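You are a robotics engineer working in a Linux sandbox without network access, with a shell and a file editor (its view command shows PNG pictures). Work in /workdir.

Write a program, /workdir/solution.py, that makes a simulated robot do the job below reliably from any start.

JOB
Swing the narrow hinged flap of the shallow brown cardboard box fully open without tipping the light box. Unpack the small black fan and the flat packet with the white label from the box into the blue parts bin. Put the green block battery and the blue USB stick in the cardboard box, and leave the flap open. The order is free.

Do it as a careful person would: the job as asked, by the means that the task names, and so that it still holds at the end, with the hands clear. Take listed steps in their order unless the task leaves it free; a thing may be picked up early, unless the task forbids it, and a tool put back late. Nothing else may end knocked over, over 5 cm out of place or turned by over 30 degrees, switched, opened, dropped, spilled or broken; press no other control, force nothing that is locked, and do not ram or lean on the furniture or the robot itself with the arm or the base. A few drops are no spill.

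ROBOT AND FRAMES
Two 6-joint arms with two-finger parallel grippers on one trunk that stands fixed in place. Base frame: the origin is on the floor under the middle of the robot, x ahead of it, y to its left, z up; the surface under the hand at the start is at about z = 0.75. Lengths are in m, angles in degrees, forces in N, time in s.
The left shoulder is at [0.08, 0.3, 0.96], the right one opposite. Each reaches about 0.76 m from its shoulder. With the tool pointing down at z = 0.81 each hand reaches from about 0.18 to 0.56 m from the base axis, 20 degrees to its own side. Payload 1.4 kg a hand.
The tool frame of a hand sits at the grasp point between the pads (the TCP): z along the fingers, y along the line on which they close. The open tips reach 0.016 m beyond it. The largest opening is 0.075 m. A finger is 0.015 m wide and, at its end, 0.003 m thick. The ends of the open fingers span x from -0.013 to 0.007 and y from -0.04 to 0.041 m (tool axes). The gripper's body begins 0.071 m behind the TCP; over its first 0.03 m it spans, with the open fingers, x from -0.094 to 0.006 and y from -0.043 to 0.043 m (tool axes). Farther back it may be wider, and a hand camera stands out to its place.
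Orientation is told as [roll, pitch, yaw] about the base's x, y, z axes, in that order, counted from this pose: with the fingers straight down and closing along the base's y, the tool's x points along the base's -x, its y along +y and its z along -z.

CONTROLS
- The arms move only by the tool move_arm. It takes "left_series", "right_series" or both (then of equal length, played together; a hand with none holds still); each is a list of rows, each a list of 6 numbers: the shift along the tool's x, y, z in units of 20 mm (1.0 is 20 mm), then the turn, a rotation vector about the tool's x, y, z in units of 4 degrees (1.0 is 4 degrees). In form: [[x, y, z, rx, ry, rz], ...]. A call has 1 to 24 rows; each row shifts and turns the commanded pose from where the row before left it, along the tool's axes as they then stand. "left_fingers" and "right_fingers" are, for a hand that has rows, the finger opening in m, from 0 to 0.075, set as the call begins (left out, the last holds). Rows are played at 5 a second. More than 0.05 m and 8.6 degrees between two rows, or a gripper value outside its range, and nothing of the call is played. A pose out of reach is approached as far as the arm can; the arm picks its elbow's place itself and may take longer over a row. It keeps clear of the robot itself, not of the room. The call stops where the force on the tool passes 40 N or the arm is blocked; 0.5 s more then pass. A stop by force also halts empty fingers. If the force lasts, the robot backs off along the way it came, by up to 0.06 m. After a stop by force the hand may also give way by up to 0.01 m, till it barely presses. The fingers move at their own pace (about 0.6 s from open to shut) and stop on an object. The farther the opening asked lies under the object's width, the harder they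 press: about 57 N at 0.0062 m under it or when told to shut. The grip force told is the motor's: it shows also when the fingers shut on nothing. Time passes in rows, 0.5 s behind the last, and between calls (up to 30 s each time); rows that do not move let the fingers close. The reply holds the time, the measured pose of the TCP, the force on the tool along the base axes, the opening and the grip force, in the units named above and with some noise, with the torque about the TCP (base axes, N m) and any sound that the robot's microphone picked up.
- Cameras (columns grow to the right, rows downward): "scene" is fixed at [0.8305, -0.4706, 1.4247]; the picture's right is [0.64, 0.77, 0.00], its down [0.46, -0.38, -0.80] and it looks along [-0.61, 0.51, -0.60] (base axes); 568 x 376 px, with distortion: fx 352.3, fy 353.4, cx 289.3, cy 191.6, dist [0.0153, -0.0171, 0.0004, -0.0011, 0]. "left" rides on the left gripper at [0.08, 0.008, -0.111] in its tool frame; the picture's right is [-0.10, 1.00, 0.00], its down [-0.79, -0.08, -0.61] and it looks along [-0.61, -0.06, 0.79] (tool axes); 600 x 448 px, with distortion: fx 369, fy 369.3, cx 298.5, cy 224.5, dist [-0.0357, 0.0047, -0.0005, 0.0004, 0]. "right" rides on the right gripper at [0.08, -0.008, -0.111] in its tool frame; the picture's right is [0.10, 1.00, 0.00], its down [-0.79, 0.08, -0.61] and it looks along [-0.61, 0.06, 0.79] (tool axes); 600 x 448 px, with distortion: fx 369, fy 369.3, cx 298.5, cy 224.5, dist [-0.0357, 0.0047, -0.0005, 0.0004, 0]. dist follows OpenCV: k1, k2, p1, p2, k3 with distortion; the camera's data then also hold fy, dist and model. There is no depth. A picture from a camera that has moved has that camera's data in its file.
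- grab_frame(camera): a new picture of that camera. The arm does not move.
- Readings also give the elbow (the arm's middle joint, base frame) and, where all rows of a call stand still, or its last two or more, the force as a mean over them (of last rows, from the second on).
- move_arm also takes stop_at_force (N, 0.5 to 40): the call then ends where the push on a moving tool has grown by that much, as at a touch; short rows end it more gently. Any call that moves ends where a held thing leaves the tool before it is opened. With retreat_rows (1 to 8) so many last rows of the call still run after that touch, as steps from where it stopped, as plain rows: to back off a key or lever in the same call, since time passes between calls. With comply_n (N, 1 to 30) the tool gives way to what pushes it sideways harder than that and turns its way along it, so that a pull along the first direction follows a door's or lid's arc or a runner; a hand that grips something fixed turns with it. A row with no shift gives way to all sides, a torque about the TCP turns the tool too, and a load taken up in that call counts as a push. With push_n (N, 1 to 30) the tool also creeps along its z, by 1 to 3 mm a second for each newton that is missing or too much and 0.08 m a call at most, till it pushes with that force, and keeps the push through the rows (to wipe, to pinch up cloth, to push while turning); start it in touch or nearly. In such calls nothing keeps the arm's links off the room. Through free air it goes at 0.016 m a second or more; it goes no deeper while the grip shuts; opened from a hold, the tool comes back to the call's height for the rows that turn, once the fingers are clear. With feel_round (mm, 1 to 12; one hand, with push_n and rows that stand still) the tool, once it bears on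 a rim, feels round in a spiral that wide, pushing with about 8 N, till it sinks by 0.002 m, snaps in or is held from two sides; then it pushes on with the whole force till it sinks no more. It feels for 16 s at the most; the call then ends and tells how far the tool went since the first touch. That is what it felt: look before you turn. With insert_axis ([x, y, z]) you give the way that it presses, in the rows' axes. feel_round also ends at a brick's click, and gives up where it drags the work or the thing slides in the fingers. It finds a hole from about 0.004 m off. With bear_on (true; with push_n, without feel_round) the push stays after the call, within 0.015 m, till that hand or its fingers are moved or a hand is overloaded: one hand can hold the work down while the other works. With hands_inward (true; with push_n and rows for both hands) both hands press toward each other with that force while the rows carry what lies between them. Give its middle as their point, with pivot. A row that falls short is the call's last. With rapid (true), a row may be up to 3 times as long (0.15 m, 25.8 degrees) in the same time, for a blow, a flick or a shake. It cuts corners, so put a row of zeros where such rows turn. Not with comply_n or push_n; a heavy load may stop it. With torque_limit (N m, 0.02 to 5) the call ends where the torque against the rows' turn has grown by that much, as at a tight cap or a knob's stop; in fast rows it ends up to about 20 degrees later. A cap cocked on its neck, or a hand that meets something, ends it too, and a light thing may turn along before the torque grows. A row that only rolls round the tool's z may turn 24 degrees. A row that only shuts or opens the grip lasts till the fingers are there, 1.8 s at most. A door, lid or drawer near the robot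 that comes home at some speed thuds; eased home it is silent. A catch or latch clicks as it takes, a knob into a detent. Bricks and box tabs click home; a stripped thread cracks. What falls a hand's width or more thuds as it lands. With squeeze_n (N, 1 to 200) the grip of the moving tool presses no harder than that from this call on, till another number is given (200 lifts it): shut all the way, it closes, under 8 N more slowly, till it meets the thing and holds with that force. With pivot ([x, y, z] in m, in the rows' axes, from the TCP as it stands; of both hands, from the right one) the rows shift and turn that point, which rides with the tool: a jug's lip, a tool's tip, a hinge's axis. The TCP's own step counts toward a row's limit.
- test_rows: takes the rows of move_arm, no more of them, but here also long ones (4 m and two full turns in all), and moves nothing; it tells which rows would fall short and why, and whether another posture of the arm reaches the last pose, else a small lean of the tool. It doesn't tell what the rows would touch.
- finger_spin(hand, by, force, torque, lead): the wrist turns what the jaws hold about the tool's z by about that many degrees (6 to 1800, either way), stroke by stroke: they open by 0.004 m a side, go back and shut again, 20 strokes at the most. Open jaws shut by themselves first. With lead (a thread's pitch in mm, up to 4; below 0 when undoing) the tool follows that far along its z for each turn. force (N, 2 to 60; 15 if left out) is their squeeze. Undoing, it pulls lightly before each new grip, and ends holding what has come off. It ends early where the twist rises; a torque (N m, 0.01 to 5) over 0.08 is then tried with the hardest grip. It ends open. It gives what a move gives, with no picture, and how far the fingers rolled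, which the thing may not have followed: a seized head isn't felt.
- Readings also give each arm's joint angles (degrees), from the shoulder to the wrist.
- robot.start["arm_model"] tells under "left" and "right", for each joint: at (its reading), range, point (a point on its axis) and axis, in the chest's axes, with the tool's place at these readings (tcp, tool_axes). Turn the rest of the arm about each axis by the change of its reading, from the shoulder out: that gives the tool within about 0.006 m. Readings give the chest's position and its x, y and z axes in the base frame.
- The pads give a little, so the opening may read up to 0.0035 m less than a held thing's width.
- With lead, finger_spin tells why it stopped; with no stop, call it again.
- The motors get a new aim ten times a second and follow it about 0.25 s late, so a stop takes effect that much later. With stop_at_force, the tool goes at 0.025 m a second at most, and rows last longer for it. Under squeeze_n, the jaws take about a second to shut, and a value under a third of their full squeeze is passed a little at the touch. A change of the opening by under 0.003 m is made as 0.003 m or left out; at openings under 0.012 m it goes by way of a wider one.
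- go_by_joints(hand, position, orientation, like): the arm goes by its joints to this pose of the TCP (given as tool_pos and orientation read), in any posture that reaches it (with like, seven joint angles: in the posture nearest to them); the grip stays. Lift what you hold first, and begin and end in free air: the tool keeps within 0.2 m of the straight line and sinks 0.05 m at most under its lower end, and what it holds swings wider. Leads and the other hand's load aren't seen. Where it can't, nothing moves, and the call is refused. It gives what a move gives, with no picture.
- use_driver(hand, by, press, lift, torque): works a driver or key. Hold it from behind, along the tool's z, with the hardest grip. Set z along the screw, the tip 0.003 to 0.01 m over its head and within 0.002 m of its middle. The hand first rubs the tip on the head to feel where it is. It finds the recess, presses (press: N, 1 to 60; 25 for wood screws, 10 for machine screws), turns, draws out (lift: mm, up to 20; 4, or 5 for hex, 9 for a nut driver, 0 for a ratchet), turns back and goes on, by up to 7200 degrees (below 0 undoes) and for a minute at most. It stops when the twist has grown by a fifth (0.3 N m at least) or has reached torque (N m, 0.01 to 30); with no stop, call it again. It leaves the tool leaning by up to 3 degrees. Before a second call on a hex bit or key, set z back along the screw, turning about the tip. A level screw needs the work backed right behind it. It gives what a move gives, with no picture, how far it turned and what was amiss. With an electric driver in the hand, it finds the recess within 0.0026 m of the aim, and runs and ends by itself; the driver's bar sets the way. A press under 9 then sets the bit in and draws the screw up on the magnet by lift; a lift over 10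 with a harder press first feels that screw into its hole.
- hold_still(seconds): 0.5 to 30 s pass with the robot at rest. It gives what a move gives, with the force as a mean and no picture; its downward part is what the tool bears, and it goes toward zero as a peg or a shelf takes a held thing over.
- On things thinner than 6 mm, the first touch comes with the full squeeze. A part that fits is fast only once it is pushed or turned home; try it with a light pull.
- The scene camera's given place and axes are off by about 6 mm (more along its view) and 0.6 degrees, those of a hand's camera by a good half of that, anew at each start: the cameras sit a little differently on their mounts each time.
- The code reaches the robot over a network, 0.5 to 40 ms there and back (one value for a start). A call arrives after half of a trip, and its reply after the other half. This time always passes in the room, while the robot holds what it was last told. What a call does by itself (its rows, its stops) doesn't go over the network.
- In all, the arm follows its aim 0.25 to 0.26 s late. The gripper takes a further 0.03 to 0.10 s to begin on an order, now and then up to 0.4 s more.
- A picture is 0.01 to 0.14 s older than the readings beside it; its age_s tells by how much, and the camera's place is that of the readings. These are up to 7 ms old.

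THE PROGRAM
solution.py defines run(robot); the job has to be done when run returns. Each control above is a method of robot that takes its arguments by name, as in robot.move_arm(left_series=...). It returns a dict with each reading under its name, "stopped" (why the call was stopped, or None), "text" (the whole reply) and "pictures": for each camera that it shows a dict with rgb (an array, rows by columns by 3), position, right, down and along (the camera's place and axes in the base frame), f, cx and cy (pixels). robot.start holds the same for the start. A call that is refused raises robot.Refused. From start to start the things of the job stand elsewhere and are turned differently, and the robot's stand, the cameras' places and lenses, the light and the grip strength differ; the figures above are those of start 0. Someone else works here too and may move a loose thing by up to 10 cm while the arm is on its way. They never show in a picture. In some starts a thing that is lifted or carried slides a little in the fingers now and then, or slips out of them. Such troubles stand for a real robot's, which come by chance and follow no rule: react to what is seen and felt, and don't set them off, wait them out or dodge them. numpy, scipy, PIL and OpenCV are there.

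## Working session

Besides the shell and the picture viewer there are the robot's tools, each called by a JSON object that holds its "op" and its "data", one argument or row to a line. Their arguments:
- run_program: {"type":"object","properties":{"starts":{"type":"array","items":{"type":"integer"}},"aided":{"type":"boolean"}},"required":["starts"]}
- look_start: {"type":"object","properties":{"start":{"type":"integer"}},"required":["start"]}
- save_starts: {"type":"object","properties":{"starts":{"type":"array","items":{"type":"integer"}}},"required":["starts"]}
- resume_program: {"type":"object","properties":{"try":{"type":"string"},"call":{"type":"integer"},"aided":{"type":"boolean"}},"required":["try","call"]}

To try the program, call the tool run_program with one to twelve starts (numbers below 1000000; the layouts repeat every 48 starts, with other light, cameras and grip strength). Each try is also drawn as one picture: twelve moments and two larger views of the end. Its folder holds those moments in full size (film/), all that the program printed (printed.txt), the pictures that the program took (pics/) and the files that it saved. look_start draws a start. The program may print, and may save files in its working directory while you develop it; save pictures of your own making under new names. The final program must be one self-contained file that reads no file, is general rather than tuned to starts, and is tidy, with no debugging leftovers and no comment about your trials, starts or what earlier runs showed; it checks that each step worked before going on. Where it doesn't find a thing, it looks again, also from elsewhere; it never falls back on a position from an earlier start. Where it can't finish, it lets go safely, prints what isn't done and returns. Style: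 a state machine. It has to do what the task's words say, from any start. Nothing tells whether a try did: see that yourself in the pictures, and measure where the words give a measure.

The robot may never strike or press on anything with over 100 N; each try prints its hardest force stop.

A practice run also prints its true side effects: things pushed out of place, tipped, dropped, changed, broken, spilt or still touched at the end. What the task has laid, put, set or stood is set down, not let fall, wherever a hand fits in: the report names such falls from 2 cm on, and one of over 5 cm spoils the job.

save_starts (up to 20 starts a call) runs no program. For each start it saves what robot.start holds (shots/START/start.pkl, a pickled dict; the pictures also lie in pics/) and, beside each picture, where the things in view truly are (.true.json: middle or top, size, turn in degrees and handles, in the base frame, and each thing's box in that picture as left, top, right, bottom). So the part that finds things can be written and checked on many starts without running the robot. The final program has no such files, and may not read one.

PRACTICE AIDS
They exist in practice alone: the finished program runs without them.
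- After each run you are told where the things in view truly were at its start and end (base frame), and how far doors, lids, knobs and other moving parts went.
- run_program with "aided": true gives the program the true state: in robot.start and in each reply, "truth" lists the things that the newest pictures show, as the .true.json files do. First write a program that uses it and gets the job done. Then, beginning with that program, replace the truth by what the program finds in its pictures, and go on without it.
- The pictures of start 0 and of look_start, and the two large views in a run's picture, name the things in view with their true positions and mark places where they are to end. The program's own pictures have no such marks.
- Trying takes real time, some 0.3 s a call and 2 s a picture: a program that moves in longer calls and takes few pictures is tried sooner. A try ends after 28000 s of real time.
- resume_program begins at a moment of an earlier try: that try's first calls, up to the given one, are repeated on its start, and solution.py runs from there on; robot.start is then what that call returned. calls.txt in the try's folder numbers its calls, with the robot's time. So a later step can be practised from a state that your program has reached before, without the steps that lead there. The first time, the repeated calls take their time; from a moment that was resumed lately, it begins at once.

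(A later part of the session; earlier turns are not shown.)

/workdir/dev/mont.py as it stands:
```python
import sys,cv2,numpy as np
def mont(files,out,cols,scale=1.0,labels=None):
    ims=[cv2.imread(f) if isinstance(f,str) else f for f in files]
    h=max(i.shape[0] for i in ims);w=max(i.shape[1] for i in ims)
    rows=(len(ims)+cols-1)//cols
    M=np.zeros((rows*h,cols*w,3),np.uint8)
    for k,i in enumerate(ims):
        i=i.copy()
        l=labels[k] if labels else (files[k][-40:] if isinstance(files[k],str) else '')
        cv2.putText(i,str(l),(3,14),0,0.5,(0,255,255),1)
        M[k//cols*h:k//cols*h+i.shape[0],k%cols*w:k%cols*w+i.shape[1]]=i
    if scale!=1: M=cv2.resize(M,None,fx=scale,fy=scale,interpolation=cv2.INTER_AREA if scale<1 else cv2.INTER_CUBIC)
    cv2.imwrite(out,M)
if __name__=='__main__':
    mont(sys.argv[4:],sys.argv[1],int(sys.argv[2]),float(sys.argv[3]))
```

```bash
cd /workdir && cat src/h_job.py
```

```text
# ---------------------------------------------------------------- the job

SQUEEZE = 30            # N, on an item
WALL_SQUEEZE = 15       # N, on the box's wall
ATTEMPTS = 5            # failures allowed for each part of the job
MOST_STATES = 150       # the job ends after so many steps, whatever happens
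RELAY = 8.0             # the cost of handing an item over by way of the bench


class Job:
    """The state machine: each state is a method that returns the next one."""

    def __init__(self, robot):
        self.robot = robot
        self.troubles = Trouble, robot.Refused, ValueError, cv2.error       # the last two: a fit without a solution
        self.left, self.right = Hand(robot, "left"), Hand(robot, "right")
        self.bench = Bench()
        self.random = np.random.default_rng(0)
        self.tones = {"scene": [], "left": [], "right": []}
        self.scene_pose = None
        self.first_box = None           # where the box stood before the hands touched it
        self.surveyed = False
        self.failures = dict.fromkeys(["survey", "flap", *ITEMS], 0)
        self.relays = dict.fromkeys(ITEMS, 0)
        self.dropped = set()            # items that fell, and have not been set down since
        self.task = "survey"
        self.grasp = self.goal = self.release = None
        self.hidden = False             # the item is in its place, but the hand cannot see it on its way down
        self.shifts = self.inspections = 0

    def run(self):
        state = self.survey
        for _ in range(MOST_STATES):
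            try:
                state = state()
            except self.troubles as trouble:
                print(f"{self.task}: {trouble}")
                self.failures[self.task] += 1
                state = self.recover if self.failures[self.task] < 2 * ATTEMPTS else None
            if state is None:
                break
        self.leave()

    # ------------------------------------------------------------ looking

    def toned(self, view):
        """Give a view the bench's colour, as its camera has seen it so far."""
        tones, wood = self.tones[view.camera], woody(view) & view.usable
        if wood.mean() > 0.03:
            tones.append(np.median(view.log[wood], 0))
        view.bench = np.median(tones or [np.log([190, 155, 115])], 0).astype(np.float32)
        return view

    def overview(self):
        view = View(self.robot.grab_frame(camera="scene")["pictures"]["scene"], "scene")
        view.position, view.axes = self.scene_pose or view.told
        for hand in (self.left, self.right):
            for block in hand.blocks(hand.now, margin=0):
                view.usable &= ~view.silhouette(block.corners())
        return self.toned(view)

    def look(self, hand):
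        return self.toned(hand.picture())

    def look_at(self, point, hand=None, **wishes):
        """A picture of a point by this hand, or by the nearest that can; None if there is no such view."""
        for hand in [hand] if hand else sorted((self.left, self.right), key=lambda one: norm(one.base - point)):
            other = self.other(hand)
            angles = plan_view(hand, point, self.bench.obstacles() + other.blocks(other.rest()), self.random, **wishes)
            if angles is not None:
                self.park(other)
                self.travel(hand, angles)
                return self.look(hand)
        return None

    def watch(self, *but):
        """A picture by the scene camera, in which to notice whether something has been moved meanwhile."""
        view = self.overview()
        for name in sorted(set(self.bench.things) - set(but)):
            self.bench.notice_move(name, [view])
        return view

    def find(self, name):
        """Look for a thing where it was, where the scene camera sees it, and then all over the bench."""
        bench = self.bench
        view = name in bench.things and self.look_at(bench.things[name].centre)
        if view and bench.locate(name, [view]):
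            return
        bench.lose(name)
        for hand in (self.left, self.right):
            self.park(hand)
        places = [bench.lost[name]] if name in bench.lost else []
        places.append(bench.search(name, [self.overview()], None)[0].centre)
        places += [bench.things[other].centre for other in WALLS if other in bench.things]
        places += list(combinations([0.33, 0.5], [-0.35, -0.17, 0.0, 0.17, 0.35], [TABLE]))
        for place in places:
            view = self.look_at(place)
            if view and bench.locate(name, [view], doubt=-0.1):
                return
        raise Trouble(f"the {name} is nowhere to be seen")

    # ------------------------------------------------------------ moving

    def other(self, hand):
        return self.left if hand is self.right else self.right

    def move(self, hand, path, step=0.04, **options):
        stopped = hand.follow(path, step, **options)
        if stopped:
            raise Trouble(f"the {hand.name} hand was stopped: {stopped}")

    def travel(self, hand, angles):
        if np.abs(angles - hand.now).max() > rad(1):
            other = self.other(hand)
            path, gaps = plan_route(hand, angles, self.bench.obstacles() + other.blocks(other.now), self.random)
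            self.move(hand, path, np.clip(gaps + 0.005, 0.012, 0.04))
            if hand.miss(angles) > 0.025:
                raise Trouble(f"the {hand.name} hand was held up on its way")
            hand.anchor()

    def park(self, hand):
        if np.abs(hand.rest() - hand.now).max() > rad(8):
            self.travel(hand, hand.rest())

    def rise(self, hand, height):
        """Straight up to this height."""
        position, axes = hand.pose(hand.now)
        if position[2] < height:
            way = np.linspace(position, [*position[:2], height], 8)[1:]
            path = hand.leaning(way, np.array([axes] * len(way)))
            hand.follow(path[hand.slack(path) > 0], 0.015)

    def lower(self, hand, path):
        """The last steps down to a hold. The arm is soft, so what is in the way holds it up: tells by how much."""
        hand.anchor()
        self.move(hand, path[LOW:0:-1], 0.008)
        if hand.above(path[1]) < 0.009:
            self.move(hand, path[:1], 0.003)
        return hand.above(path[0])

    def press(self, hand, angles):
        """If the hand hangs a little above these angles, go down again by as much."""
        if 0.002 < hand.above(angles) < 0.009:
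            hand.anchor(1.0)
            self.move(hand, [angles], 0.003)

    def let_go(self, hand):
        """Set the held item down right below the hand."""
        position, axes = hand.pose(hand.now)
        drop = (position + hand.held.corners() @ axes.T)[:, 2].min() - TABLE
        for way in np.linspace(position, position - drop * UP, int(drop / 0.02) + 2)[1:]:
            angles = hand.leaning(way, axes)
            if hand.slack(angles) < 0 or hand.follow([angles], 0.005) or hand.above(angles) > 0.009:
                break
        hand.fingers(min(OPEN, hand.width + 0.012))
        hand.held = None
        self.rise(hand, position[2])

    # ------------------------------------------------------------ states

    def survey(self):
        """Find the box in the scene picture, and take the hands out of the way."""
        bench, self.scene_pose = self.bench, None
        for hand in (self.left, self.right):
            hand.zero, hand.shift, hand.mount = np.zeros(6), np.zeros(3), hand.told_mount
        self.rise(self.left, 0.95)
        views = [self.overview()]
        if self.failures["survey"]:
            across = self.left.pose(self.left.rest())[0] * [1.4, -0.25, 0] + TABLE * UP
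            views += filter(None, [self.look(self.right), self.look_at(across, self.left, distance=0.45)])
        box, score = max((bench.search_box(view) for view in views), key=lambda fit: fit[1])
        if score < 0.2:
            raise Trouble("the box is not to be seen")
        bench.things["box"] = box
        bench.mark_backdrop()
        self.right.heading = np.clip(box.yaw + rad(8), rad(-60), rad(30))       # alongside the computer
        bench.locate("bin", views[:1], doubt=0.1)
        for hand in (self.left, self.right):
            self.park(hand)
        view = self.overview()
        for name in ("bin", "battery", "stick"):
            bench.locate(name, [view], anywhere=True, doubt=0.1)
        return self.calibrate

    def calibrate(self):
        """Look over the bench from many postures, and learn from that where the hands truly are."""
        bench, hands = self.bench, (self.right, self.left)
        box = bench.things["box"]
        between = box.world([0, 0.19, -0.015])
        bin_, battery, stick = (bench.things[name].centre if name in bench.things else between
                                for name in ("bin", "battery", "stick"))
        sights = ([box.centre, between, box.centre, battery, bin_, stick, box.centre, box.centre],
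                  [bin_, between, bin_, stick, bin_, battery, between])
        views = []
        for hand, points in zip(hands, sights):
            for point in points:
                unlike = [view.angles for view in views if view.camera == hand.name]
                distance = 0.36 if point is bin_ else 0.31
                out = (point - hand.base) * [1, 1, 0]
                point = point - out * max(0, 1 - 0.52 / norm(out))
                views += filter(None, [self.look_at(point, hand, distance=distance, unlike=unlike)])
            self.park(hand)
        scene = self.overview()
        for hand in hands:
            seat_camera(hand, [view for view in views if view.camera == hand.name])
        if not Calibration(hands, [scene] + views).run(box):
            raise Trouble("the pictures do not agree")
        self.scene_pose = scene.position, scene.axes
        box, score = find_box([view for view in views if view.camera == "right"], box.centre)
        if score < SURE["box"]:
            raise Trouble("the box is not where the scene picture showed it")
        moved = norm(box.centre - bench.things["box"].centre) > 0.04
        bench.things["box"] = self.first_box = box
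        if not moved:
            bench.mark_backdrop()
        for name in ("bin", "packet", "battery", "stick"):
            if not bench.locate(name, views, anywhere=True):
                bench.lose(name)
        bench.locate_covered_fan([view for view in views if view.camera == "right"])
        for view in views:
            bench.note_clutter(view)
        self.surveyed = True
        return self.choose

    def undone(self):
        return (["flap"] if self.bench.flap_shut() else []) + [name for name in ITEMS if not self.bench.stowed(name)]

    def open_tasks(self):
        """What is still worth trying. An item that fell into its container is taken up and set down, too."""
        tasks = sorted(self.dropped) + self.undone()
        return [task for task in tasks if self.failures[task] < ATTEMPTS and not (task == "fan" and self.bench.flap_shut())]

    def choose(self):
        """Take up the first open task, the flap before all; one that has failed twice lets the others go ahead."""
        tasks = self.open_tasks()
        if not tasks:
            return self.inspect
        if "flap" in tasks:
            self.task = "flap"
            return self.open_flap
        self.task = min(tasks, key=lambda name: (name in self.bench.things, self.failures[name] // 2))
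        return self.approach if self.task in self.bench.things else self.seek

    def seek(self):
        """Nothing is taken up while an item is unaccounted for, since it may lie in the way."""
        self.find(self.task)
        return self.choose

    def look_at_flap(self, tilt):
        """A picture of the box from above, tilted by this much to face the hinge."""
        box = self.bench.things["box"]
        return self.look_at(box.world(HINGE / 2), self.right, toward=box.axes @ [0, np.sin(tilt), np.cos(tilt)])

    def see_box(self):
        """A picture from above in which the box has been located."""
        for _ in range(3):
            view = self.look_at_flap(rad(-4))
            if view and self.bench.locate("box", [view]):
                return view
            self.park(self.right)
            self.bench.locate("box", [self.overview()], anywhere=True)
        raise Trouble("the box is not to be seen")

    def open_flap(self):
        """Slip the shut fingertips under the flap's edge, and take it round the hinge to its stop."""
        bench, hand = self.bench, self.right
        view = self.see_box()
        bench.locate("packet", [view])
        bench.locate_covered_fan([view])
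        if self.box_is_cramped():
            return self.shift_box
        path, _ = plan_flap(hand, bench, self.left)
        if path is None:
            raise Trouble("the flap is out of reach")
        hand.fingers(0.0, squeeze_n=SQUEEZE)
        self.travel(hand, path[0])
        if bench.notice_move("box", [self.look(hand), self.overview()]):
            raise Trouble("the box has been moved")
        self.move(hand, path[1:3], 0.015)
        hand.anchor()
        for steps in (path[2:4], path[4:5]):
            self.move(hand, steps, 0.005)
            if hand.miss(steps[-1]) > 0.009:
                raise Trouble("the fingers met something under the flap")
        self.move(hand, path[5:18], 0.007)
        self.press(hand, path[17])
        self.move(hand, path[18:], 0.02)
        bench.flap = FLAP_OPEN
        hand.fingers(OPEN)
        return self.check_flap

    def box_is_cramped(self):
        return self.shifts < 5 and not clear_of_robot(self.bench, [self.bench.things["box"]], 0.004)[0]

    def shift_box(self):
        """The box lies partly under the robot's own beam: take it by its front wall and slide it a little."""
        bench, hand = self.bench, self.right
        self.shifts += 1
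        before, after = plan_shift(hand, bench, self.first_box, self.left)
        hand.fingers(before.opening)
        self.travel(hand, before.path[-1])
        if bench.notice_move("box", [self.look(hand)]):
            raise Trouble("the box has been moved")
        self.move(hand, before.path[:LOW - 1:-1], 0.015)
        if self.lower(hand, before.path) > 0.009:
            raise Trouble("the fingers met something on the way down")
        hand.fingers(0.0, squeeze_n=WALL_SQUEEZE)
        if not hand.shut:
            self.move(hand, after.path[:1], 0.004)
            bench.slide_box(after.item)
        hand.fingers(after.opening)
        self.rise(hand, 0.88)
        hand.fingers(OPEN)
        return self.open_flap if bench.flap_shut() else self.check_flap

    def check_flap(self):
        bench, before = self.bench, self.bench.things["box"]
        views = list(filter(None, [self.see_box(), self.look_at_flap(rad(35))]))
        stayed = norm(bench.things["box"].centre - before.centre) < MOVED
        bench.flap = flap_angle(views, bench.things["box"], 0.75 * stayed)
        if bench.flap_shut():
            raise Trouble(f"it stands at {np.degrees(bench.flap):.0f} degrees")
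        for name in ("fan", "packet"):
            if not bench.stowed(name) and not bench.locate(name, views):
                bench.lose(name)
        return self.shift_box if self.box_is_cramped() else self.choose

    def plan(self):
        """Settle which hand takes the item, how, and whether to its container or to the other hand; if any can."""
        name, options = self.task, []
        for goal, extra in ((GOALS[name], 0.0), (None, RELAY * (1 + 2 * self.relays[name]))):
            for hand in (self.right, self.left):
                if min([cost for cost, _, _ in options], default=np.inf) > extra + 2:
                    grasp, cost = plan_transfer(hand, self.bench, name, goal, self.other(hand))
                    options.append((cost + extra, grasp, goal))
        _, self.grasp, self.goal = min(options, key=lambda option: option[0])
        return bool(self.grasp and (self.goal or self.relays[name] < 3 and not self.bench.stowed(name)))

    def correct_grasp(self, doubt):
        """Look at the item and fit the grasp to it; False if it has been moved, or is gone."""
        name, old, bench = self.task, self.grasp, self.bench
        view = self.look(old.hand)
        if not bench.locate(name, [view], doubt=doubt) and not self.hidden:
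            self.rise(old.hand, 0.93)
            self.find(name)
            self.hidden = norm(bench.things[name].centre - old.item.centre) < MOVED
            return False
        bench.note_clutter(view)
        grasps = plan_grasps(old.hand, bench, name, self.other(old.hand))
        self.grasp = min(grasps, key=lambda new: new.cost + 25 * norm(new.path[0] - old.path[0]), default=old)
        return bool(grasps) and norm(self.grasp.path[0] - old.path[0]) < rad(15) and norm(
            self.grasp.item.centre - old.item.centre) < 0.02

    def approach(self):
        """Bring a hand over the item, looking from above and again from close by."""
        if GOALS[self.task] not in self.bench.things:
            self.find(GOALS[self.task])
        self.hidden = False
        for _ in range(4):
            if self.task not in self.open_tasks():
                return self.choose
            for hand in (self.left, self.right):
                self.rise(hand, 0.87)
            if not self.plan():
                self.dropped.discard(self.task)
                return self.choose if self.bench.stowed(self.task) else self.drag
            hand = self.grasp.hand
            self.park(self.other(hand))
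            hand.fingers(self.grasp.opening)
            self.travel(hand, self.grasp.path[-1])
            self.watch(self.task)
            if self.correct_grasp(0.0):
                self.move(hand, self.grasp.path[:LOW - 1:-1], 0.02, **{f"{hand.name}_fingers": self.grasp.opening})
                if self.correct_grasp(0.1):
                    return self.pick
        raise Trouble("it does not stay where it was seen")

    def drag(self):
        """No hand can take the item where it lies: set the shut fingertips on it, and draw it into the open."""
        bench, name = self.bench, self.task
        holds, _ = min((plan_drag(hand, bench, name, self.other(hand)) for hand in (self.right, self.left)),
                       key=lambda option: option[1])
        if holds is None:
            bench.lose(name)
            raise Trouble("no hand reaches it")
        before, after = holds
        hand = before.hand
        self.park(self.other(hand))
        hand.fingers(0.0, squeeze_n=SQUEEZE)
        self.travel(hand, before.path[-1])
        self.move(hand, before.path[:LOW - 1:-1], 0.015)
        if self.lower(hand, before.path) > 0.012:
            raise Trouble("the fingers met something on the way down")
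        self.move(hand, after.path[:1], 0.004)
        self.move(hand, after.path[1:], 0.015)
        hand.fingers(OPEN)
        self.failures[name] += 1
        self.find(name)
        return self.approach

    def pick(self):
        grasp, hand = self.grasp, self.grasp.hand
        self.lower(hand, grasp.path)
        self.press(hand, grasp.path[0])
        if hand.above(grasp.path[0]) > 0.007:
            raise Trouble("the fingers met something on the way down")
        hand.fingers(0.0, squeeze_n=SQUEEZE)
        if not -0.007 < hand.width - np.abs(grasp.held.axes[1]) @ grasp.held.size < 0.005:
            hand.fingers(grasp.opening)
            raise Trouble("the fingers missed it")
        position, axes = hand.pose(hand.now)
        hand.held = replace(grasp.held, centre=axes.T @ (grasp.item.centre - position) * [1, 0, 1])
        del self.bench.things[self.task]
        self.move(hand, grasp.path[1:], 0.015)
        return self.carry

    def plan_place(self):
        """Settle where the held item goes: if its container has no room for this hold, onto the bench."""
        hand = self.grasp.hand
        if hand.shut:
            raise Trouble("it slipped out of the fingers")
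        for goal in dict.fromkeys([self.goal, None]):
            release = plan_release(hand, self.bench, self.task, self.grasp.item.size, hand.held, goal, self.other(hand))
            if release:
                self.goal, self.release = goal, release
                return
        raise Trouble("there is no room to set it down")

    def carry(self):
        """Bring the item over its place, and make sure of that place."""
        hand, bench = self.grasp.hand, self.bench
        self.plan_place()
        for _ in range(3):
            goal, before = self.goal, dict(bench.things)
            self.travel(hand, self.release.path[-1])
            scene, view = self.watch(), self.look(hand)
            if goal:
                bench.locate(goal, [view, scene])
            bench.note_clutter(view)
            self.plan_place()
            if self.goal == goal and (not goal or norm(bench.things[goal].centre - before[goal].centre) < MOVED):
                break
        return self.place

    def place(self):
        release, hand, name = self.release, self.release.hand, self.task
        self.travel(hand, release.path[-1])
        self.move(hand, release.path[:LOW - 1:-1], 0.012)
        held_up = self.lower(hand, release.path)
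        if hand.shut:
            raise Trouble("it slipped out of the fingers")
        if held_up > (0.032 if self.failures[name] else 0.022):     # if it has slid in the fingers, it touches early
            raise Trouble("it met something on the way down")
        hand.fingers(release.opening)
        hand.held = None
        self.bench.things[name] = release.item
        self.relays[name] += not self.goal
        self.dropped.discard(name)
        self.move(hand, release.path[1:], 0.015)
        hand.fingers(OPEN)
        view = self.look(hand)
        if self.goal:
            self.bench.notice_move(self.goal, [view, self.overview()])
        if not self.bench.locate(name, [view]):
            self.find(name)
        return self.approach

    def recover(self):
        """Get clear after trouble, and go on with what is in the hand, or look again."""
        reply = self.robot.hold_still(seconds=1.0)
        for hand in (self.left, self.right):
            hand.read(reply)
            if hand.held and hand.shut:
                self.bench.lost[self.task] = np.array([*hand.pose(hand.now)[0][:2], TABLE])
                self.dropped.add(self.task)
                hand.held = None
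            self.rise(hand, 0.93)
            if hand.held:
                if self.failures[self.task] >= ATTEMPTS:
                    self.goal = None
                return self.carry
            if hand.width < OPEN - 0.002:
                hand.fingers(OPEN)
        if not self.surveyed:
            return self.survey if self.failures["survey"] < ATTEMPTS else None
        return self.choose

    def inspect(self):
        """Look into both containers once more, and take up again whatever is amiss."""
        bench = self.bench
        self.inspections += 1
        for container in WALLS:
            view = container in bench.things and self.look_at(bench.things[container].centre)
            for name in [container] + [name for name in ITEMS if GOALS[name] == container]:
                if view and not bench.locate(name, [view]) and name in ITEMS:
                    bench.lose(name)
        return self.choose if self.open_tasks() and self.inspections < 4 else None

    def leave(self):
        for hand in (self.left, self.right):
            try:
                if hand.held:
                    self.let_go(hand)
                self.park(hand)
            except self.troubles as trouble:
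                print(f"the {hand.name} hand stays where it is: {trouble}")
        undone = self.undone()
        print("not done: " + ", ".join(undone) if undone else "done")


def run(robot):
    Job(robot).run()
```

```bash
cd /workdir && cat src/g_planning.py; cat dev/debug.py
```

```text
# ---------------------------------------------------------------- planning

OVER_CLUTTER = TABLE + 0.06     # the hands travel above this
RISES = np.array([0.0, 0.012, 0.025, 0.04, 0.06, 0.085, 0.11])      # steps from a hold up to its hover pose
DEEP_RISES = np.array([0.0, 0.012, 0.025, 0.04, 0.07, 0.11, 0.15])
LOW = 3                         # the step at which the hand takes its last look
WALL_OPENING = 0.034            # of the fingers, to take the box by a wall
DRAG = 0.04                     # an item that cannot be taken is drawn this far at a time


def crowding(gap):
    """The cost of coming this near to something."""
    return np.where(gap > 0.002, 0.5 * (np.maximum(0.015 - gap, 0) / 0.004) ** 2, np.inf)


def strain(hand, paths):
    """The cost of joints near their ends, for each path."""
    slack = hand.slack(paths).min(-1)
    return np.where(slack > rad(1.5), (np.maximum(rad(5) - slack, 0) / rad(3)) ** 2, np.inf)


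def cheapest(costs, rest, bound=np.inf, batch=40):
    """The index and sum of the least cost, where the dearly computed rest is only added as long as it can matter."""
    order, best = np.argsort(costs), (None, bound)
    for start in range(0, min(len(order), 30 * batch), batch):
        chosen = order[start:start + batch]
        chosen = chosen[costs[chosen] < best[1] - 0.1]
        if not len(chosen):
            break
        totals = costs[chosen] + rest(chosen)
        if totals.min() < best[1]:
            best = chosen[totals.argmin()], totals.min()
    return best


def path_gaps(hand, paths, *others, **more):
    return hand.gaps(paths.reshape(-1, 6), *others, **more).reshape(paths.shape[:-1])


def plan_route(hand, goal, blocks, random):
    """Angles along a free way to the goal, and the gap at each."""
    def trace(bends, count):
        share = np.linspace(0, 1, count)[:, None]
        waves = np.sin(np.pi * share * np.arange(1, bends.shape[-2] + 1))
        return hand.now + share * (goal - hand.now) + waves @ bends

    def gaps(paths):
        return path_gaps(hand, paths, blocks, hand.width, hand.held, OVER_CLUTTER)

    def clear(path, least, slope):
        """Whether the path keeps this gap, but for tight ends that it leaves at this slope."""
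        gap = gaps(path)
        gone = np.r_[0, np.cumsum(norm(np.diff(hand.pose(path)[0], axis=0)))]
        from_ends = np.minimum(gap[0] + slope * gone, gap[-1] + slope * (gone[-1] - gone)) - 0.006
        return (gap >= np.minimum(least, from_ends)).all() and hand.slack(path[3:]).min() > -rad(1)

    bends, spread = np.zeros((3, 6)), np.outer([1, 0.5, 0.3], rad([10, 14, 14, 14, 8, 14]))
    if not clear(trace(bends, 40), 0.02, 0.3):
        for _ in range(14):
            tries = bends + spread * random.normal(size=(48, 3, 6)) * (np.arange(48) > 0)[:, None, None]
            paths = trace(tries, 18)
            trouble = (np.maximum(0.04 - gaps(paths), 0) / 0.01) ** 2 + 300 * np.maximum(rad(2) - hand.slack(paths), 0)
            costs = (norm(np.diff(paths, axis=1)) * (1 + trouble[:, 1:] + trouble[:, :-1])).sum(1) + trouble.max(1)
            elite = tries[np.argsort(costs)[:7]]
            bends, spread = elite.mean(0), 0.45 * spread + 0.55 * elite.std(0)
    path = trace(bends, 40)
    if not clear(path, 0.006, 0.1):
        raise Trouble(f"no free way for the {hand.name} hand")
    return path[1:], gaps(path[1:])


def plan_view(hand, target, blocks, random, distance=0.3, toward=UP, unlike=()):
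    """Angles from which the camera sees a point well, above the fingers; if asked, far from earlier ones."""
    count = 600
    heading = np.arctan2(*(target - hand.base)[1::-1])
    lean = np.c_[random.normal(0, rad(16), (count, 2)), np.zeros(count)]
    axes = turn(lean) @ spin(heading + random.uniform(-2.1, 2.1, count)) @ DOWN
    sight = axes @ (hand.mount[1] @ [0, -0.28, 0.96])
    eyes = target - sight * distance * random.uniform(0.9, 1.15, (count, 1))
    angles = hand.angles(eyes - axes @ hand.mount[0], axes)
    costs = strain(hand, angles[:, None]) + 0.3 * norm(np.nan_to_num(angles - hand.now))
    costs += (norm(sight + toward) / rad(28 if len(unlike) else 16)) ** 2
    for earlier in unlike:
        costs += 2 * np.exp(-norm(np.nan_to_num(angles - earlier) / rad([20, 30, 40, 30, 22, 60])) ** 2 / 2)

    def rest(chosen):
        ray = np.linspace(eyes[chosen], target, 14, axis=1)[:, :-2]
        hidden = np.any([(block.distance(ray) < 0.012).any(1) for block in blocks + ROBOT], 0)
        return 6 * hidden + crowding(hand.gaps(angles[chosen], blocks, hand.width, hand.held, OVER_CLUTTER) - 0.025)

    index, _ = cheapest(costs, rest)
    return None if index is None else angles[index]


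@dataclass
class Hold:
    """A pose at which a hand takes or leaves an item, with the way up from it."""
    hand: Hand
    path: np.ndarray
    opening: float
    item: Block             # the item where it rests
    held: Block             # the item in the tool frame
    cost: float


def ways_up(hand, positions, axes, deep):
    """Paths from these poses up to hover poses: straight up, and outside the bin then back along the fingers."""
    rises = (DEEP_RISES if deep else RISES)[:, None]
    back = 0 if deep else np.maximum(rises - 0.025, 0)
    paths = hand.leaning(positions[:, None] + (rises - back) * UP - back * axes[:, None, :, 2], axes[:, None])
    paths[:, 0] = hand.angles(positions, axes)
    return paths


def plan_grasps(hand, bench, name, other):
    """For each side and lean of the fingers, the best hold on an item; cheapest first."""
    item, blocks = bench.things[name], bench.obstacles(name) + other.blocks(other.rest())
    bulk, holds = padded(name, item), []
    for quarter, pitch in itertools.product(range(4), rad([0, -10, 10, -20, 20, -30, 30, -40])):
        length, width = item.size[[quarter % 2, 1 - quarter % 2]]
        if bulk.size[1 - quarter % 2] > 0.062:
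            continue
        level = spin(item.yaw + quarter * np.pi / 2)
        skews = rad([0, -10, 10, -20, 20] if width < 0.03 else [0])     # a narrow item turns in as the fingers shut
        side, skew, shift = combinations(rad([0, -4, 4, -8, 8, -13, 13]), skews, [0, -0.2, 0.2]).T
        axes = level @ spin(skew) @ turn(np.outer(side, [1, 0, 0])) @ turn([0, pitch, 0]) @ DOWN
        awkward = (pitch / rad(16)) ** 2 + (side / rad(7)) ** 2 + np.abs(skew) / rad(3) + 30 * shift ** 2
        for spare, cost in ((0.026, 0.0), (0.013, 1.5)):
            opening = min(OPEN, width + spare)
            lowest = item.foot + 0.0015 + opening / 2 * np.abs(np.sin(side)) + 0.006 * abs(np.sin(pitch))
            depth = np.minimum(item.foot + item.size[2] - lowest, 0.02)
            middle = item.centre + np.outer(shift * length, level[:, 0]) + np.outer(item.size[2] - depth, UP) / 2
            positions = middle + axes[..., 2] * (depth / 2 / -axes[:, 2, 2] - TIP)[:, None] + 0.001 * axes[..., 0]
            paths = ways_up(hand, positions, axes, bench.container(item.centre) == "bin")
            costs = cost + awkward + strain(hand, paths) + 0.5 * (width > length)
            costs[width / np.cos(skew) + 0.012 * np.abs(np.tan(skew)) > opening - 0.01] = np.inf
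            bite = depth - width / 2 * np.abs(np.sin(side))         # of the higher fingertip
            costs += np.where(bite > 0.004, 0.02 / np.maximum(bite, 0.004), np.inf)
            tips = positions[:, None] + combinations([0], [-opening / 2, opening / 2], [TIP]) @ axes.transpose(0, 2, 1)
            costs += 3 * ramp(bench.room(tips, False).min(1), 0.009, -0.008) * (item.foot < TABLE + FLOOR / 2)

            def crowded(chosen):
                shut = hand.gaps(paths[chosen, 0], blocks, width)       # they must not catch a neighbour
                return crowding(np.minimum(path_gaps(hand, paths[chosen], blocks, opening).min(1), shut))

            index, total = cheapest(costs, crowded, batch=7)
            if index is not None:
                offset = axes[index].T @ (item.centre - positions[index])
                held = Block(offset * [1, 0, 1], (level @ turn([0, pitch, 0]) @ DOWN).T @ item.axes, bulk.size)
                holds.append(Hold(hand, paths[index], opening, item, held, total))
            if total < cost + 4 or opening == OPEN and width + 0.013 > OPEN - 0.004:
                break
    return sorted(holds, key=lambda hold: hold.cost)


def spots(bench, name, goal, receiver):
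    """Places and turns for an item in a container, or on free bench within the receiver's reach; and their costs."""
    others = [padded(other, block) for other, block in bench.things.items() if other != name]
    if goal:
        container = bench.things[goal]
        places = container.world(combinations(np.linspace(-0.075, 0.075, 11), [-0.03, -0.015, 0, 0.015, 0.03], [0]))
        yaws = container.yaw + rad(np.arange(0, 360, 15 if goal == "bin" else 30))
        costs = (container.local(places)[:, 1] / 0.05) ** 2
        if goal == "bin" and not any(bench.stowed(other) for other in GOALS if other != name and GOALS[other] == goal):
            costs += 3 * ramp(np.abs(container.local(places)[:, 0]), 0.035, -0.04)      # leave room for the next
        others = [block for block in others if block.size[0] < 0.1]
    else:
        places = Grid([0.22, -0.3], [0.58, 0.3], 0.02).points(TABLE).reshape(-1, 3)
        room = np.min([bench.room(places, True)] + [block.distance(places) for block in others], 0)
        costs = np.where(room > 0.045, (np.maximum(0.085 - room, 0) / 0.02) ** 2, np.inf)
        costs += (np.maximum(norm((places - receiver.base)[:, :2]) - 0.45, 0) / 0.035) ** 2
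        if "bin" in bench.things:
            costs += (np.maximum(0.15 - bench.things["bin"].distance(places), 0) / 0.04) ** 2
        best = np.argsort(costs)[:50]
        places, costs, yaws = places[best], costs[best], rad(np.arange(0, 360, 30))
    for block in others:
        costs = costs + (np.maximum(0.05 - block.distance(places * [1, 1, 0] + TABLE * UP), 0) / 0.02) ** 2
    place, yaw = combinations(np.arange(len(places)), yaws).T
    return places[place.astype(int), :2], yaw, costs[place.astype(int)]


def plan_release(hand, bench, name, body, held, goal, other, bound=np.inf):
    """The best hold at which to set down an item held like this, in a container or for the other hand."""
    blocks = bench.obstacles(name) + other.blocks(other.rest())
    places, yaws, costs = spots(bench, name, goal, other)
    tilts = rad([0, 4] if held.size[2] > held.size[1] else [0, 5, 10])
    places, yaws = np.tile(places, (len(tilts), 1)), np.tile(yaws, len(tilts))
    tilt, costs = np.repeat(tilts, len(costs)), np.tile(costs, len(tilts))
    across = np.cross(np.c_[places - hand.base[:2], 0 * tilt], UP)
    rests = turn(across * (tilt / norm(across))[:, None]) @ spin(yaws)
    axes = rests @ held.axes.T
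    floor = TABLE + FLOOR * bool(goal)
    middles = np.c_[places, floor + np.abs(rests[:, 2]) @ held.size / 2]
    positions = middles - axes @ held.centre
    opening = min(OPEN, np.abs(held.axes[1]) @ held.size + 0.011)
    tips = positions[:, None] + combinations([-0.006, 0.006], [-opening / 2, opening / 2], [TIP]) @ axes.transpose(0, 2, 1)
    positions[:, 2] += np.maximum(floor - tips[..., 2].min(1), -0.002)       # a little too deep, to touch for sure
    angles = hand.angles(positions, axes)
    costs = costs + (tilt / rad(6)) ** 2 + strain(hand, angles[:, None])
    if hand.held:                   # of like places, keep to the one that the hand is over
        costs += 0.5 * np.minimum(norm(np.nan_to_num(angles - hand.now)[:, [0, 5]] * [12, 3]), 1)

    def rest(chosen):
        paths = ways_up(hand, positions[chosen], axes[chosen], goal == "bin")
        total = strain(hand, paths)
        good = np.isfinite(total)
        if good.any():
            total[good] += crowding(path_gaps(hand, paths[good], blocks, opening, held).min(1))
        return total

    inside = np.ones(len(costs), bool)
    if goal:
        corners = middles[:, None] + (CUBE * held.size) @ rests.transpose(0, 2, 1)
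        inside = bench.things[goal].covers(corners, -0.013).all(1)
        if goal == "bin":           # the fingers' broad ends have to fit in as well
            broad = combinations([-0.094, 0.006], [-opening / 2 - 0.025, opening / 2 + 0.025], [-0.054])
            inside &= bench.things[goal].covers(positions[:, None] + broad @ axes.transpose(0, 2, 1), -0.008).all(1)
    index, total = cheapest(np.where(inside, costs, np.inf), rest, bound)
    if index is None:
        return None
    path = ways_up(hand, positions[[index]], axes[[index]], goal == "bin")[0]
    return Hold(hand, path, opening, Block.upright(places[index], yaws[index], body, floor), held, total)


def plan_transfer(hand, bench, name, goal, other):
    """The cheapest pair of holds that takes an item to a container, or into the other hand's reach."""
    best, bound = None, np.inf
    for grasp in plan_grasps(hand, bench, name, other)[:10]:
        if grasp.cost < bound - 0.3:
            release = plan_release(hand, bench, name, grasp.item.size, grasp.held, goal, other, bound - grasp.cost)
            if release:
                best, bound = grasp, grasp.cost + release.cost
    return best, bound


def plan_drag(hand, bench, name, other):
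    """Holds of the shut fingertips on an item's top, before and after drawing it toward open space; and their cost."""
    item, blocks = bench.things[name], bench.obstacles(name) + other.blocks(other.rest())
    container = bench.container(item.centre)
    if container:
        way = (bench.things[container].centre - item.centre)[:2]
    else:
        places, _, costs = spots(bench, name, None, hand)
        way = places[np.argmin(costs + norm(places - item.centre[:2]) / 0.03)] - item.centre[:2]
    ends = item, replace(item, centre=item.centre + np.r_[way, 0] * DRAG / max(norm(way), DRAG))
    leans = combinations(*[rad([0, -10, 10, -20, 20, -30, 30])] * 2, [0])
    leans = np.repeat(leans[norm(leans) < rad(33)], 12, 0)
    axes = turn(leans) @ spin(rad(30 * np.arange(len(leans)))) @ DOWN
    tops = [end.centre + (item.size[2] / 2 - 0.004) * UP for end in ends]           # a little too deep, to press
    paths = [ways_up(hand, top - TIP * axes[..., 2], axes, container == "bin") for top in tops]
    costs = strain(hand, paths[0]) + strain(hand, paths[1]) + (norm(leans) / rad(16)) ** 2
    index, total = cheapest(costs, lambda chosen: sum(
        crowding(path_gaps(hand, path[chosen], blocks, 0.0).min(1)) for path in paths))
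    if index is None:
        return None, total
    return [Hold(hand, path[index], 0.0, end, None, total) for path, end in zip(paths, ends)], total


def flap_stroke(along, lean, last_lean):
    """Places of the shut fingers' tips in the box's frame, and their lean toward its middle, that swing the flap."""
    width = np.interp(along, *FLAP_ENDS.T)
    radius = width - 0.011
    dip = [(width + 0.045, 0.085), (width + 0.025, 0.04), (width + 0.012, 0.005), (width + 0.008, -0.013),
           (radius, -0.013), (radius, 0.0)]
    swing = np.linspace(rad(20), FLAP_OPEN, 12)
    arc = np.c_[np.cos(swing), np.sin(swing)] * radius + np.outer(ramp(swing, rad(160), rad(60)), [0, 0.002])
    away = arc[-1] + [[0, 0.02], [0.01, 0.06], [0.03, 0.11]]
    section = np.vstack([dip, arc, away])
    leans = np.interp(np.r_[[0] * len(dip), swing, [np.inf] * len(away)], rad([70, 190]), [lean, last_lean])
    return HINGE + np.c_[np.full(len(section), along), section], leans


def plan_flap(hand, bench, other):
    """Angles that slip the fingertips under the flap's edge and swing it over; and their cost."""
    box, blocks = bench.things["box"], bench.obstacles("flap") + other.blocks(other.rest())
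    strokes = combinations(np.arange(-0.08, 0.071, 0.01), rad([45, 38]), rad([15, 28]))
    turns = combinations(rad([0, -12, 12, -24, 24, -33, 33]), rad([0, 20, -20, 180, 200, 160]))
    tips, leans = (np.repeat(part, len(turns), 0) for part in zip(*[flap_stroke(*stroke) for stroke in strokes]))
    (along, lean, last_lean), (pitch, roll) = np.repeat(strokes, len(turns), 0).T, np.tile(turns, (len(strokes), 1)).T
    axes = box.axes @ turn(leans[..., None] * [-1, 0, 0]) @ (turn(np.outer(pitch, [0, 1, 0])) @ spin(roll) @ DOWN)[:, None]
    positions = box.world(tips) - TIP * axes[..., 2]
    paths = hand.angles(positions, axes)
    costs = strain(hand, paths[:, 1:-2]) + ((along - 0.05) / 0.08) ** 2 + (pitch / rad(16)) ** 2
    costs += 2 * (lean < rad(40)) + (last_lean > rad(20)) + 10 * np.sin(roll) ** 2
    costs[axes[:, 0, :, 0] @ box.axes[:, 1] > 0.01] = np.inf         # the fingers' broad side must not face the flap
    free = np.ix_(np.isfinite(costs), [0, -2, -1])
    paths[free] = hand.leaning(positions[free], axes[free])
    index, total = cheapest(costs + strain(hand, paths), lambda chosen: crowding(
        path_gaps(hand, paths[chosen][:, np.r_[:6, 9:21:3, 17]], blocks, 0.0, floor=TABLE).min(1)), batch=24)
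    return (None if index is None else paths[index]), total


def clear_of_robot(bench, places, margin):
    """For each place of the box, whether the robot's beam leaves room to swing the flap or, later, to take the fan."""
    box, fan = bench.things["box"], bench.things.get("fan")
    if bench.flap_shut():
        edges = np.array([flap_edge(angle) for angle in rad(np.arange(20, 161, 10))])
        needed = np.linspace(edges[:, 0], edges[:, 1], 30).reshape(-1, 3)
    elif fan and box.covers(fan.centre):
        needed = box.local(fan.centre) + spin(rad(np.arange(0, 360, 5))) @ [0.053, 0, 0.06]
    else:
        return np.ones(len(places), bool)
    beam = ROBOT[0].grown([margin, margin, 0.003])
    return np.array([beam.distance(place.world(needed)).min() > 0 for place in places])


def plan_shift(hand, bench, first, other):
    """Holds on the box's front wall, before and after the least slide from its first place that brings it clear."""
    box, span = bench.things["box"], np.arange(-0.035, 0.036, 0.005)
    moves = combinations(span, span, rad(np.arange(-21, 22, 3)))
    moves = moves[norm(moves[:, :2]) < 0.036]
    places = [first.part(move * [1, 1, 0], box.size, axes) for move, axes in zip(moves, spin(moves[:, 2]))]
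    corner = HINGE + [BOX_SIZE[0] / 2, 0, 0]            # a lead runs through the flap here, and is dragged along
    costs = (norm(moves[:, :2]) / 0.04) ** 2 + (moves[:, 2] / rad(22)) ** 2
    costs += (norm([place.world(corner) - first.world(corner) for place in places]) / 0.02) ** 2
    goal = places[np.argmin(costs + 100 * ~clear_of_robot(bench, places, 0.016 if bench.flap_shut() else 0.01))]
    along, pitch, roll = combinations([0.02, 0.04, 0.06], rad([0, -15, 15]), [0, np.pi]).T
    grips = np.c_[along, np.full((len(along), 2), (box.size[1:] - [WALLS["box"][1], 0]) / 2)]
    tool = turn(np.outer(pitch, [0, 1, 0])) @ spin(roll) @ DOWN
    paths = [ways_up(hand, block.world(grips), block.axes @ tool, False) for block in (box, goal)]
    blocks = bench.obstacles() + other.blocks(other.rest())
    costs = strain(hand, paths[0]) + strain(hand, paths[1]) + (pitch / rad(15)) ** 2 + norm(paths[0][:, 0] - hand.now) / 2
    index, _ = cheapest(np.nan_to_num(costs, nan=np.inf), lambda chosen: crowding(
        path_gaps(hand, paths[0][chosen], blocks, WALL_OPENING).min(1)))
    if index is None:
        raise Trouble("the box cannot be slid clear of the robot")
    return [Hold(hand, path[index], WALL_OPENING, block, None, 0.0) for path, block in zip(paths, (box, goal))]




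# ================================================================ development only
import pickle as _pk, time as _tm, os as _os
_log=open('log.txt','w',buffering=1);_views=[];_moves=[];_J=[None];_truth={}
_N=dict(fan='spare case fan',packet='screw packet',battery='block battery',stick='usb stick',box='open mailer box',bin='blue parts bin')
_clock=[0.0,0]
_t0=_tm.time()
def _p(*a): print('%4.0f/%.0f #%d'%(_clock[0],_tm.time()-_t0,_clock[1]),*a,file=_log)
def _f(v,n=0): return '['+' '.join(('%.'+str(n)+'f')%x for x in np.ravel(v))+']'
class _Robot:
    def __init__(s,r): s.r=r;s.start=r.start;s.Refused=r.Refused;s.note(r.start)
    def note(s,o):
        _clock[0]=o.get('clock',_clock[0]);s.last=o
        for t in o.get('truth') or []:
            if 'centre' in t: _truth[t['name']]=t
    def __getattr__(s,k):
        def f(**kw):
            if _clock[0]>1000 or _clock[1]>700: raise SystemExit('cut off')
            _clock[1]+=1;o=getattr(s.r,k)(**kw);s.note(o)
            if k=='move_arm':
                _moves.append((kw,{x:o[x] for x in o if x not in('pictures','text','truth')}))
                odd={x:o[x] for x in o if 'sound' in x or 'reach' in x or 'heard' in x}
                if o['stopped'] or odd: _p('   !!',o['stopped'],odd)
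            return o
        return f
_play=Hand.play
def _play2(s,path,*a,**o):
    r=_play(s,path,*a,**o);p,R=s.pose(s.now);d=p-s.pose(path[-1])[0];l=s.robot.last
    _p('    play',s.name[0],len(path),_f(p*1000),'miss',_f(d*1000,1),'w%.1f'%(s.width*1000),'F',_f(l[s.name+'_contact_force']),{k:round(v,3) for k,v in o.items()} or '');return r
Hand.play=_play2
_toned=Job.toned
def _toned2(s,v):
    _toned(s,v);v.n=len(_views);_views.append(v);_p('    view',v.n,v.camera)
    if s.surveyed:
        for k in range(len(_views)): _views[k]=_pack(_views[k])
    return v
def _pack(v):
    if isinstance(v,dict): return v
    return dict({k:getattr(v,k) for k in 'camera angles opening lens shape position axes told bench n'.split()},png=cv2.imencode('.png',v.rgb)[1],usable=np.packbits(v.usable))
Job.toned=_toned2
_search=Bench.search
def _search2(s,name,views,last,*a):
    b,sc=_search(s,name,views,last,*a);t=_truth.get(_N[name]);e=''
    if t: e='err '+_f((b.centre-t['centre'])*1000)
    _p('  stay' if a else '  see',name,[v.n for v in views][:3],'%.2f'%sc,_f(b.centre*1000),'yaw %.0f'%np.degrees(b.yaw),_f(b.size*1000),e,'moved '+_f((b.centre-last.centre)[:2]*1000) if last else '');return b,sc
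Bench.search=_search2
_ff=flap_fits
def flap_fits(v,b,A):
    f=_ff(v,b,A);r=b.local(v.position)-HINGE;_p('  fits dir%4.0f'%np.degrees(np.arctan2(r[2],r[1])),''.join(' 123456789#'[int(np.clip(x,0,1)*10)] for x in f));return f
def _wrap(name):
    f=getattr(Job,name)
    def g(s,*a,**k):
        _J[0]=s;_p(name.upper(),s.task,*[x for x in a if isinstance(x,str)]);t=_tm.process_time()
        try: r=f(s,*a,**k)
        except Trouble as e: _p('TROUBLE',e);raise
        if name=='plan' and r:
            g_=s.grasp;p,R=g_.hand.pose(g_.path[0]);_p('  plan',g_.hand.name,'->',s.goal,'cost %.1f lean %.0f roll %.0f open %.0f'%(g_.cost,np.degrees(np.arccos(-R[2,2])),np.degrees(g_.path[0][5]),g_.opening*1000),'cpu %.1f'%(_tm.process_time()-t))
        if name=='check_flap': _p('  flap %.0f'%np.degrees(s.bench.flap))
        if name=='carry': _p('  release cost %.1f'%s.release.cost,_f(s.release.item.centre*1000))
        if name=='calibrate':
            for h in(s.left,s.right): _p('  cal',h.name,_f(np.degrees(h.zero),1),_f(h.shift*1000,1),'mount',_f((h.mount[0]-h.told_mount[0])*1000,1))
            _p('  box',_f(s.bench.things['box'].centre*1000),'%.1f'%np.degrees(s.bench.things['box'].yaw),'cpu %.1f'%(_tm.process_time()-t))
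        return r
    setattr(Job,name,g)
for _n in 'survey calibrate open_flap shift_box drag check_flap let_go plan approach pick carry place recover inspect leave find'.split(): _wrap(_n)
def _save():
    j=_J[0];keep='camera angles opening lens shape position axes told bench n'.split()
    _pk.dump(dict(views=[_pack(v) for v in _views],
        things={k:vars(b) for k,b in j.bench.things.items()},bare=j.bench.bare,hands={h.name:(h.zero,h.shift,h.mount) for h in(j.left,j.right)},scene=j.scene_pose,moves=_moves,start={x:v for x,v in j.robot.start.items() if x not in('pictures','text')}),open('dbg.pkl','wb'))
def run(robot):
    try: Job(_Robot(robot)).run()
    finally:
        _save();import resource;_p('peak MB',resource.getrusage(0).ru_maxrss//1024,'cpu %.0f'%_tm.process_time())
```

```bash
cd /workdir && export OMP_NUM_THREADS=1 && cat dev/recal.py dev/rundbg.py; for r in 024_start51 024_start95 023_start61; do echo == $r; grep -n -A14 "CALIBRATE" runs/$r/log.txt | head -0; grep -n "see box\|cal left\|cal right\|  box \[" runs/$r/log.txt | head -8; done
```

```text
import sys,types,time;sys.path.insert(0,'/workdir/dev')
from rundbg import *
def setup(run):
    d=load(run);st=dict(d.start);n=next(i for i,v in enumerate(d.views) if i>5 and v.camera=='scene')
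    views=[v for v in d.views[:n] if v.camera!='scene'];scene=d.views[n]
    hands=[]
    for name in('right','left'):
        h=Arm(name,st['arm_model'][name],np.array(st['chest position']));v=next(v for v in views if v.camera==name)
        p,R,_=h.chain(v.angles);h.mount=h.told_mount=R.T@(v.told[0]-p),R.T@v.told[1];hands.append(h)
    for v in views+[scene]: v.position,v.axes=v.told
    for h in hands: h.seated=seat_camera(h,[v for v in views if v.camera==h.name])
    for v in views: v.position,v.axes=next(h for h in hands if h.name==v.camera).camera(v.angles)
    t=next((t for t in st['truth'] if t['name']=='open mailer box' and 'centre' in t),None) if 'truth' in st else None
    box=Block.upright(t['centre'],rad(t['yaw']+90),BOX_SIZE) if t else Bench().search_box(d.views[0])[0]
    return d,hands,scene,views,box
def show(hands): return ' | '.join('%s %s %s'%(h.name[0],np.degrees(h.zero).round(1),(h.shift*1000).round(1)) for h in hands)
if __name__=='__main__':
    d,hands,scene,views,box=setup(sys.argv[1]);print([h.seated for h in hands],[((h.mount[0]-h.told_mount[0])*1000).round(1) for h in hands])
    C=Calibration(hands,[scene]+views)
    for v in C.views: v.features=describe(v,box.centre)
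    points,seen_by,point,pixels=track(C.views);print(len(points),np.bincount(seen_by))
    for tol in np.r_[np.geomspace(20,0.8,10),0.8,0.8]:
        points,miss=C.adjust(points,seen_by,point,pixels,np.zeros(len(points),bool),[tol])
        print('%.1f'%tol,'med %.2f'%np.median(miss),'in %.2f'%(miss<1.5).mean(),'z',np.percentile(points[:,2]-TABLE,[0,10,50,90,100]).round(3),show(hands))
    spots=bench_spots(views,box.grown(0.035));print(len(spots),np.sort((spots[:,2]-TABLE)*1000).round())
import sys,pickle,types
sys.path.insert(0,'/workdir/dev')
from sol import *
from mont import mont
def load(run):
    d=pickle.load(open('/workdir/runs/%s/dbg.pkl'%run,'rb'));V=[]
    for x in d['views']:
        v=View.__new__(View);v.__dict__.update(x);v.rgb=cv2.imdecode(x['png'],1);v.usable=np.unpackbits(x['usable'])[:v.shape[0]*v.shape[1]].reshape(v.shape)>0
        v.log=np.log(cv2.GaussianBlur(v.rgb.astype(np.float32),(0,0),0.7)+6);v.features=None;v.maps={};V.append(v)
    d['views']=V;d['things']={k:Block(**b) for k,b in d['things'].items()}
    return types.SimpleNamespace(**d)
def bgr(v): return np.ascontiguousarray(v.rgb[...,::-1])
def draw(im,v,b,c=(0,0,255)):
    p=v.project(b.corners())
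    for i in range(8):
        for k in (1,2,4):
            if not i&k: cv2.line(im,tuple(np.int32(np.clip(p[i],-3000,3000)*16)),tuple(np.int32(np.clip(p[i|k],-3000,3000)*16)),c,1,16,4)
    return im
def top(v,c,half=(0.2,0.2),step=0.0008,h=TABLE+0.01):
    g=Grid(np.array(c[:2])-half,np.array(c[:2])+half,step);return np.ascontiguousarray(g.warp(v,bgr(v),h)[::-1])
if __name__=='__main__':
    d=load(sys.argv[1]);n=list(map(int,sys.argv[2:]));mont([bgr(d.views[k]) for k in n],'/workdir/v/a.png',3 if len(n)!=4 else 2,1,n)
== 024_start51
57: 103/218 #44   cal left [1.1 0.3 0.3 4.3 1.0 0.4] [1.5 0.6 0.3] mount [-2.6 -0.5 -0.3]
58: 103/218 #44   cal right [0.7 0.4 -0.5 0.7 2.4 1.2] [-1.5 -1.2 0.2] mount [1.4 -0.5 -0.1]
59: 103/218 #44   box [236 -411 765] -41.7 cpu 28.5
63: 133/237 #46   see box [18] 0.41 [235 -409 765] yaw -42 [210 155 30] err [-5 8 0] moved [-1 2]
69: 140/245 #49   see box [19] 0.27 [233 -406 765] yaw -42 [210 155 30] err [-7 11 0] moved [-2 3]
81: 161/272 #59   see box [20] 0.35 [208 -436 765] yaw -27 [210 155 30] err [-6 7 0] moved [-5 1]
87: 170/286 #63   see box [21, 22] 0.43 [202 -435 765] yaw -24 [210 155 30] err [-12 8 0] moved [-6 1]
97: 190/312 #71   see box [23] 0.37 [208 -435 765] yaw -26 [210 155 30] err [-6 9 0] moved [0 1]
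== 024_start95
55:  91/209 #41   cal left [-0.6 0.6 0.5 0.4 0.3 -1.0] [-0.4 -0.1 0.2] mount [0.1 0.2 0.3]
56:  91/209 #41   cal right [-0.6 0.9 -0.3 2.4 0.6 1.2] [0.5 0.4 -0.0] mount [-1.2 0.6 5.5]
57:  91/209 #41   box [225 -415 765] -43.7 cpu 31.9
61: 123/228 #43   see box [18] 0.55 [223 -413 765] yaw -45 [210 155 30] err [-17 4 0] moved [-2 2]
67: 129/237 #46   see box [19] 0.27 [224 -412 765] yaw -43 [210 155 30] err [-16 5 0] moved [1 1]
79: 151/266 #56   see box [20] 0.37 [201 -439 765] yaw -28 [210 155 30] err [-18 3 0] moved [0 1]
85: 159/276 #60   see box [21, 22] 0.42 [205 -442 765] yaw -26 [210 155 30] err [-14 0 0] moved [4 -3]
95: 179/299 #68   see box [23] 0.38 [201 -438 765] yaw -27 [210 155 30] err [-18 5 0] moved [0 1]
== 023_start61
57: 101/239 #42   cal left [1.8 0.3 0.8 2.5 -2.8 -0.4] [2.5 2.4 -0.3] mount [-0.8 1.3 0.3]
58: 101/239 #42   cal right [0.8 0.3 -0.1 -0.6 1.0 2.1] [-1.7 -2.9 1.7] mount [0.3 -0.2 8.0]
59: 101/239 #42   box [241 -414 765] -42.2 cpu 29.2
63: 131/271 #44   see box [18] 0.42 [238 -411 765] yaw -42 [210 155 30] err [-2 6 0] moved [-3 3]
69: 138/281 #47   see box [19] 0.25 [239 -411 765] yaw -42 [210 155 30] err [-1 6 0] moved [1 0]
81: 159/318 #57   see box [20] 0.36 [213 -438 765] yaw -26 [210 155 30] err [-2 4 0] moved [-1 -1]
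87: 168/331 #61   see box [21, 22] 0.34 [206 -438 765] yaw -23 [210 155 30] err [-9 4 0] moved [-7 0]
97: 187/363 #69   see box [23] 0.36 [213 -437 765] yaw -26 [210 155 30] err [-2 5 0] moved [0 1]
```

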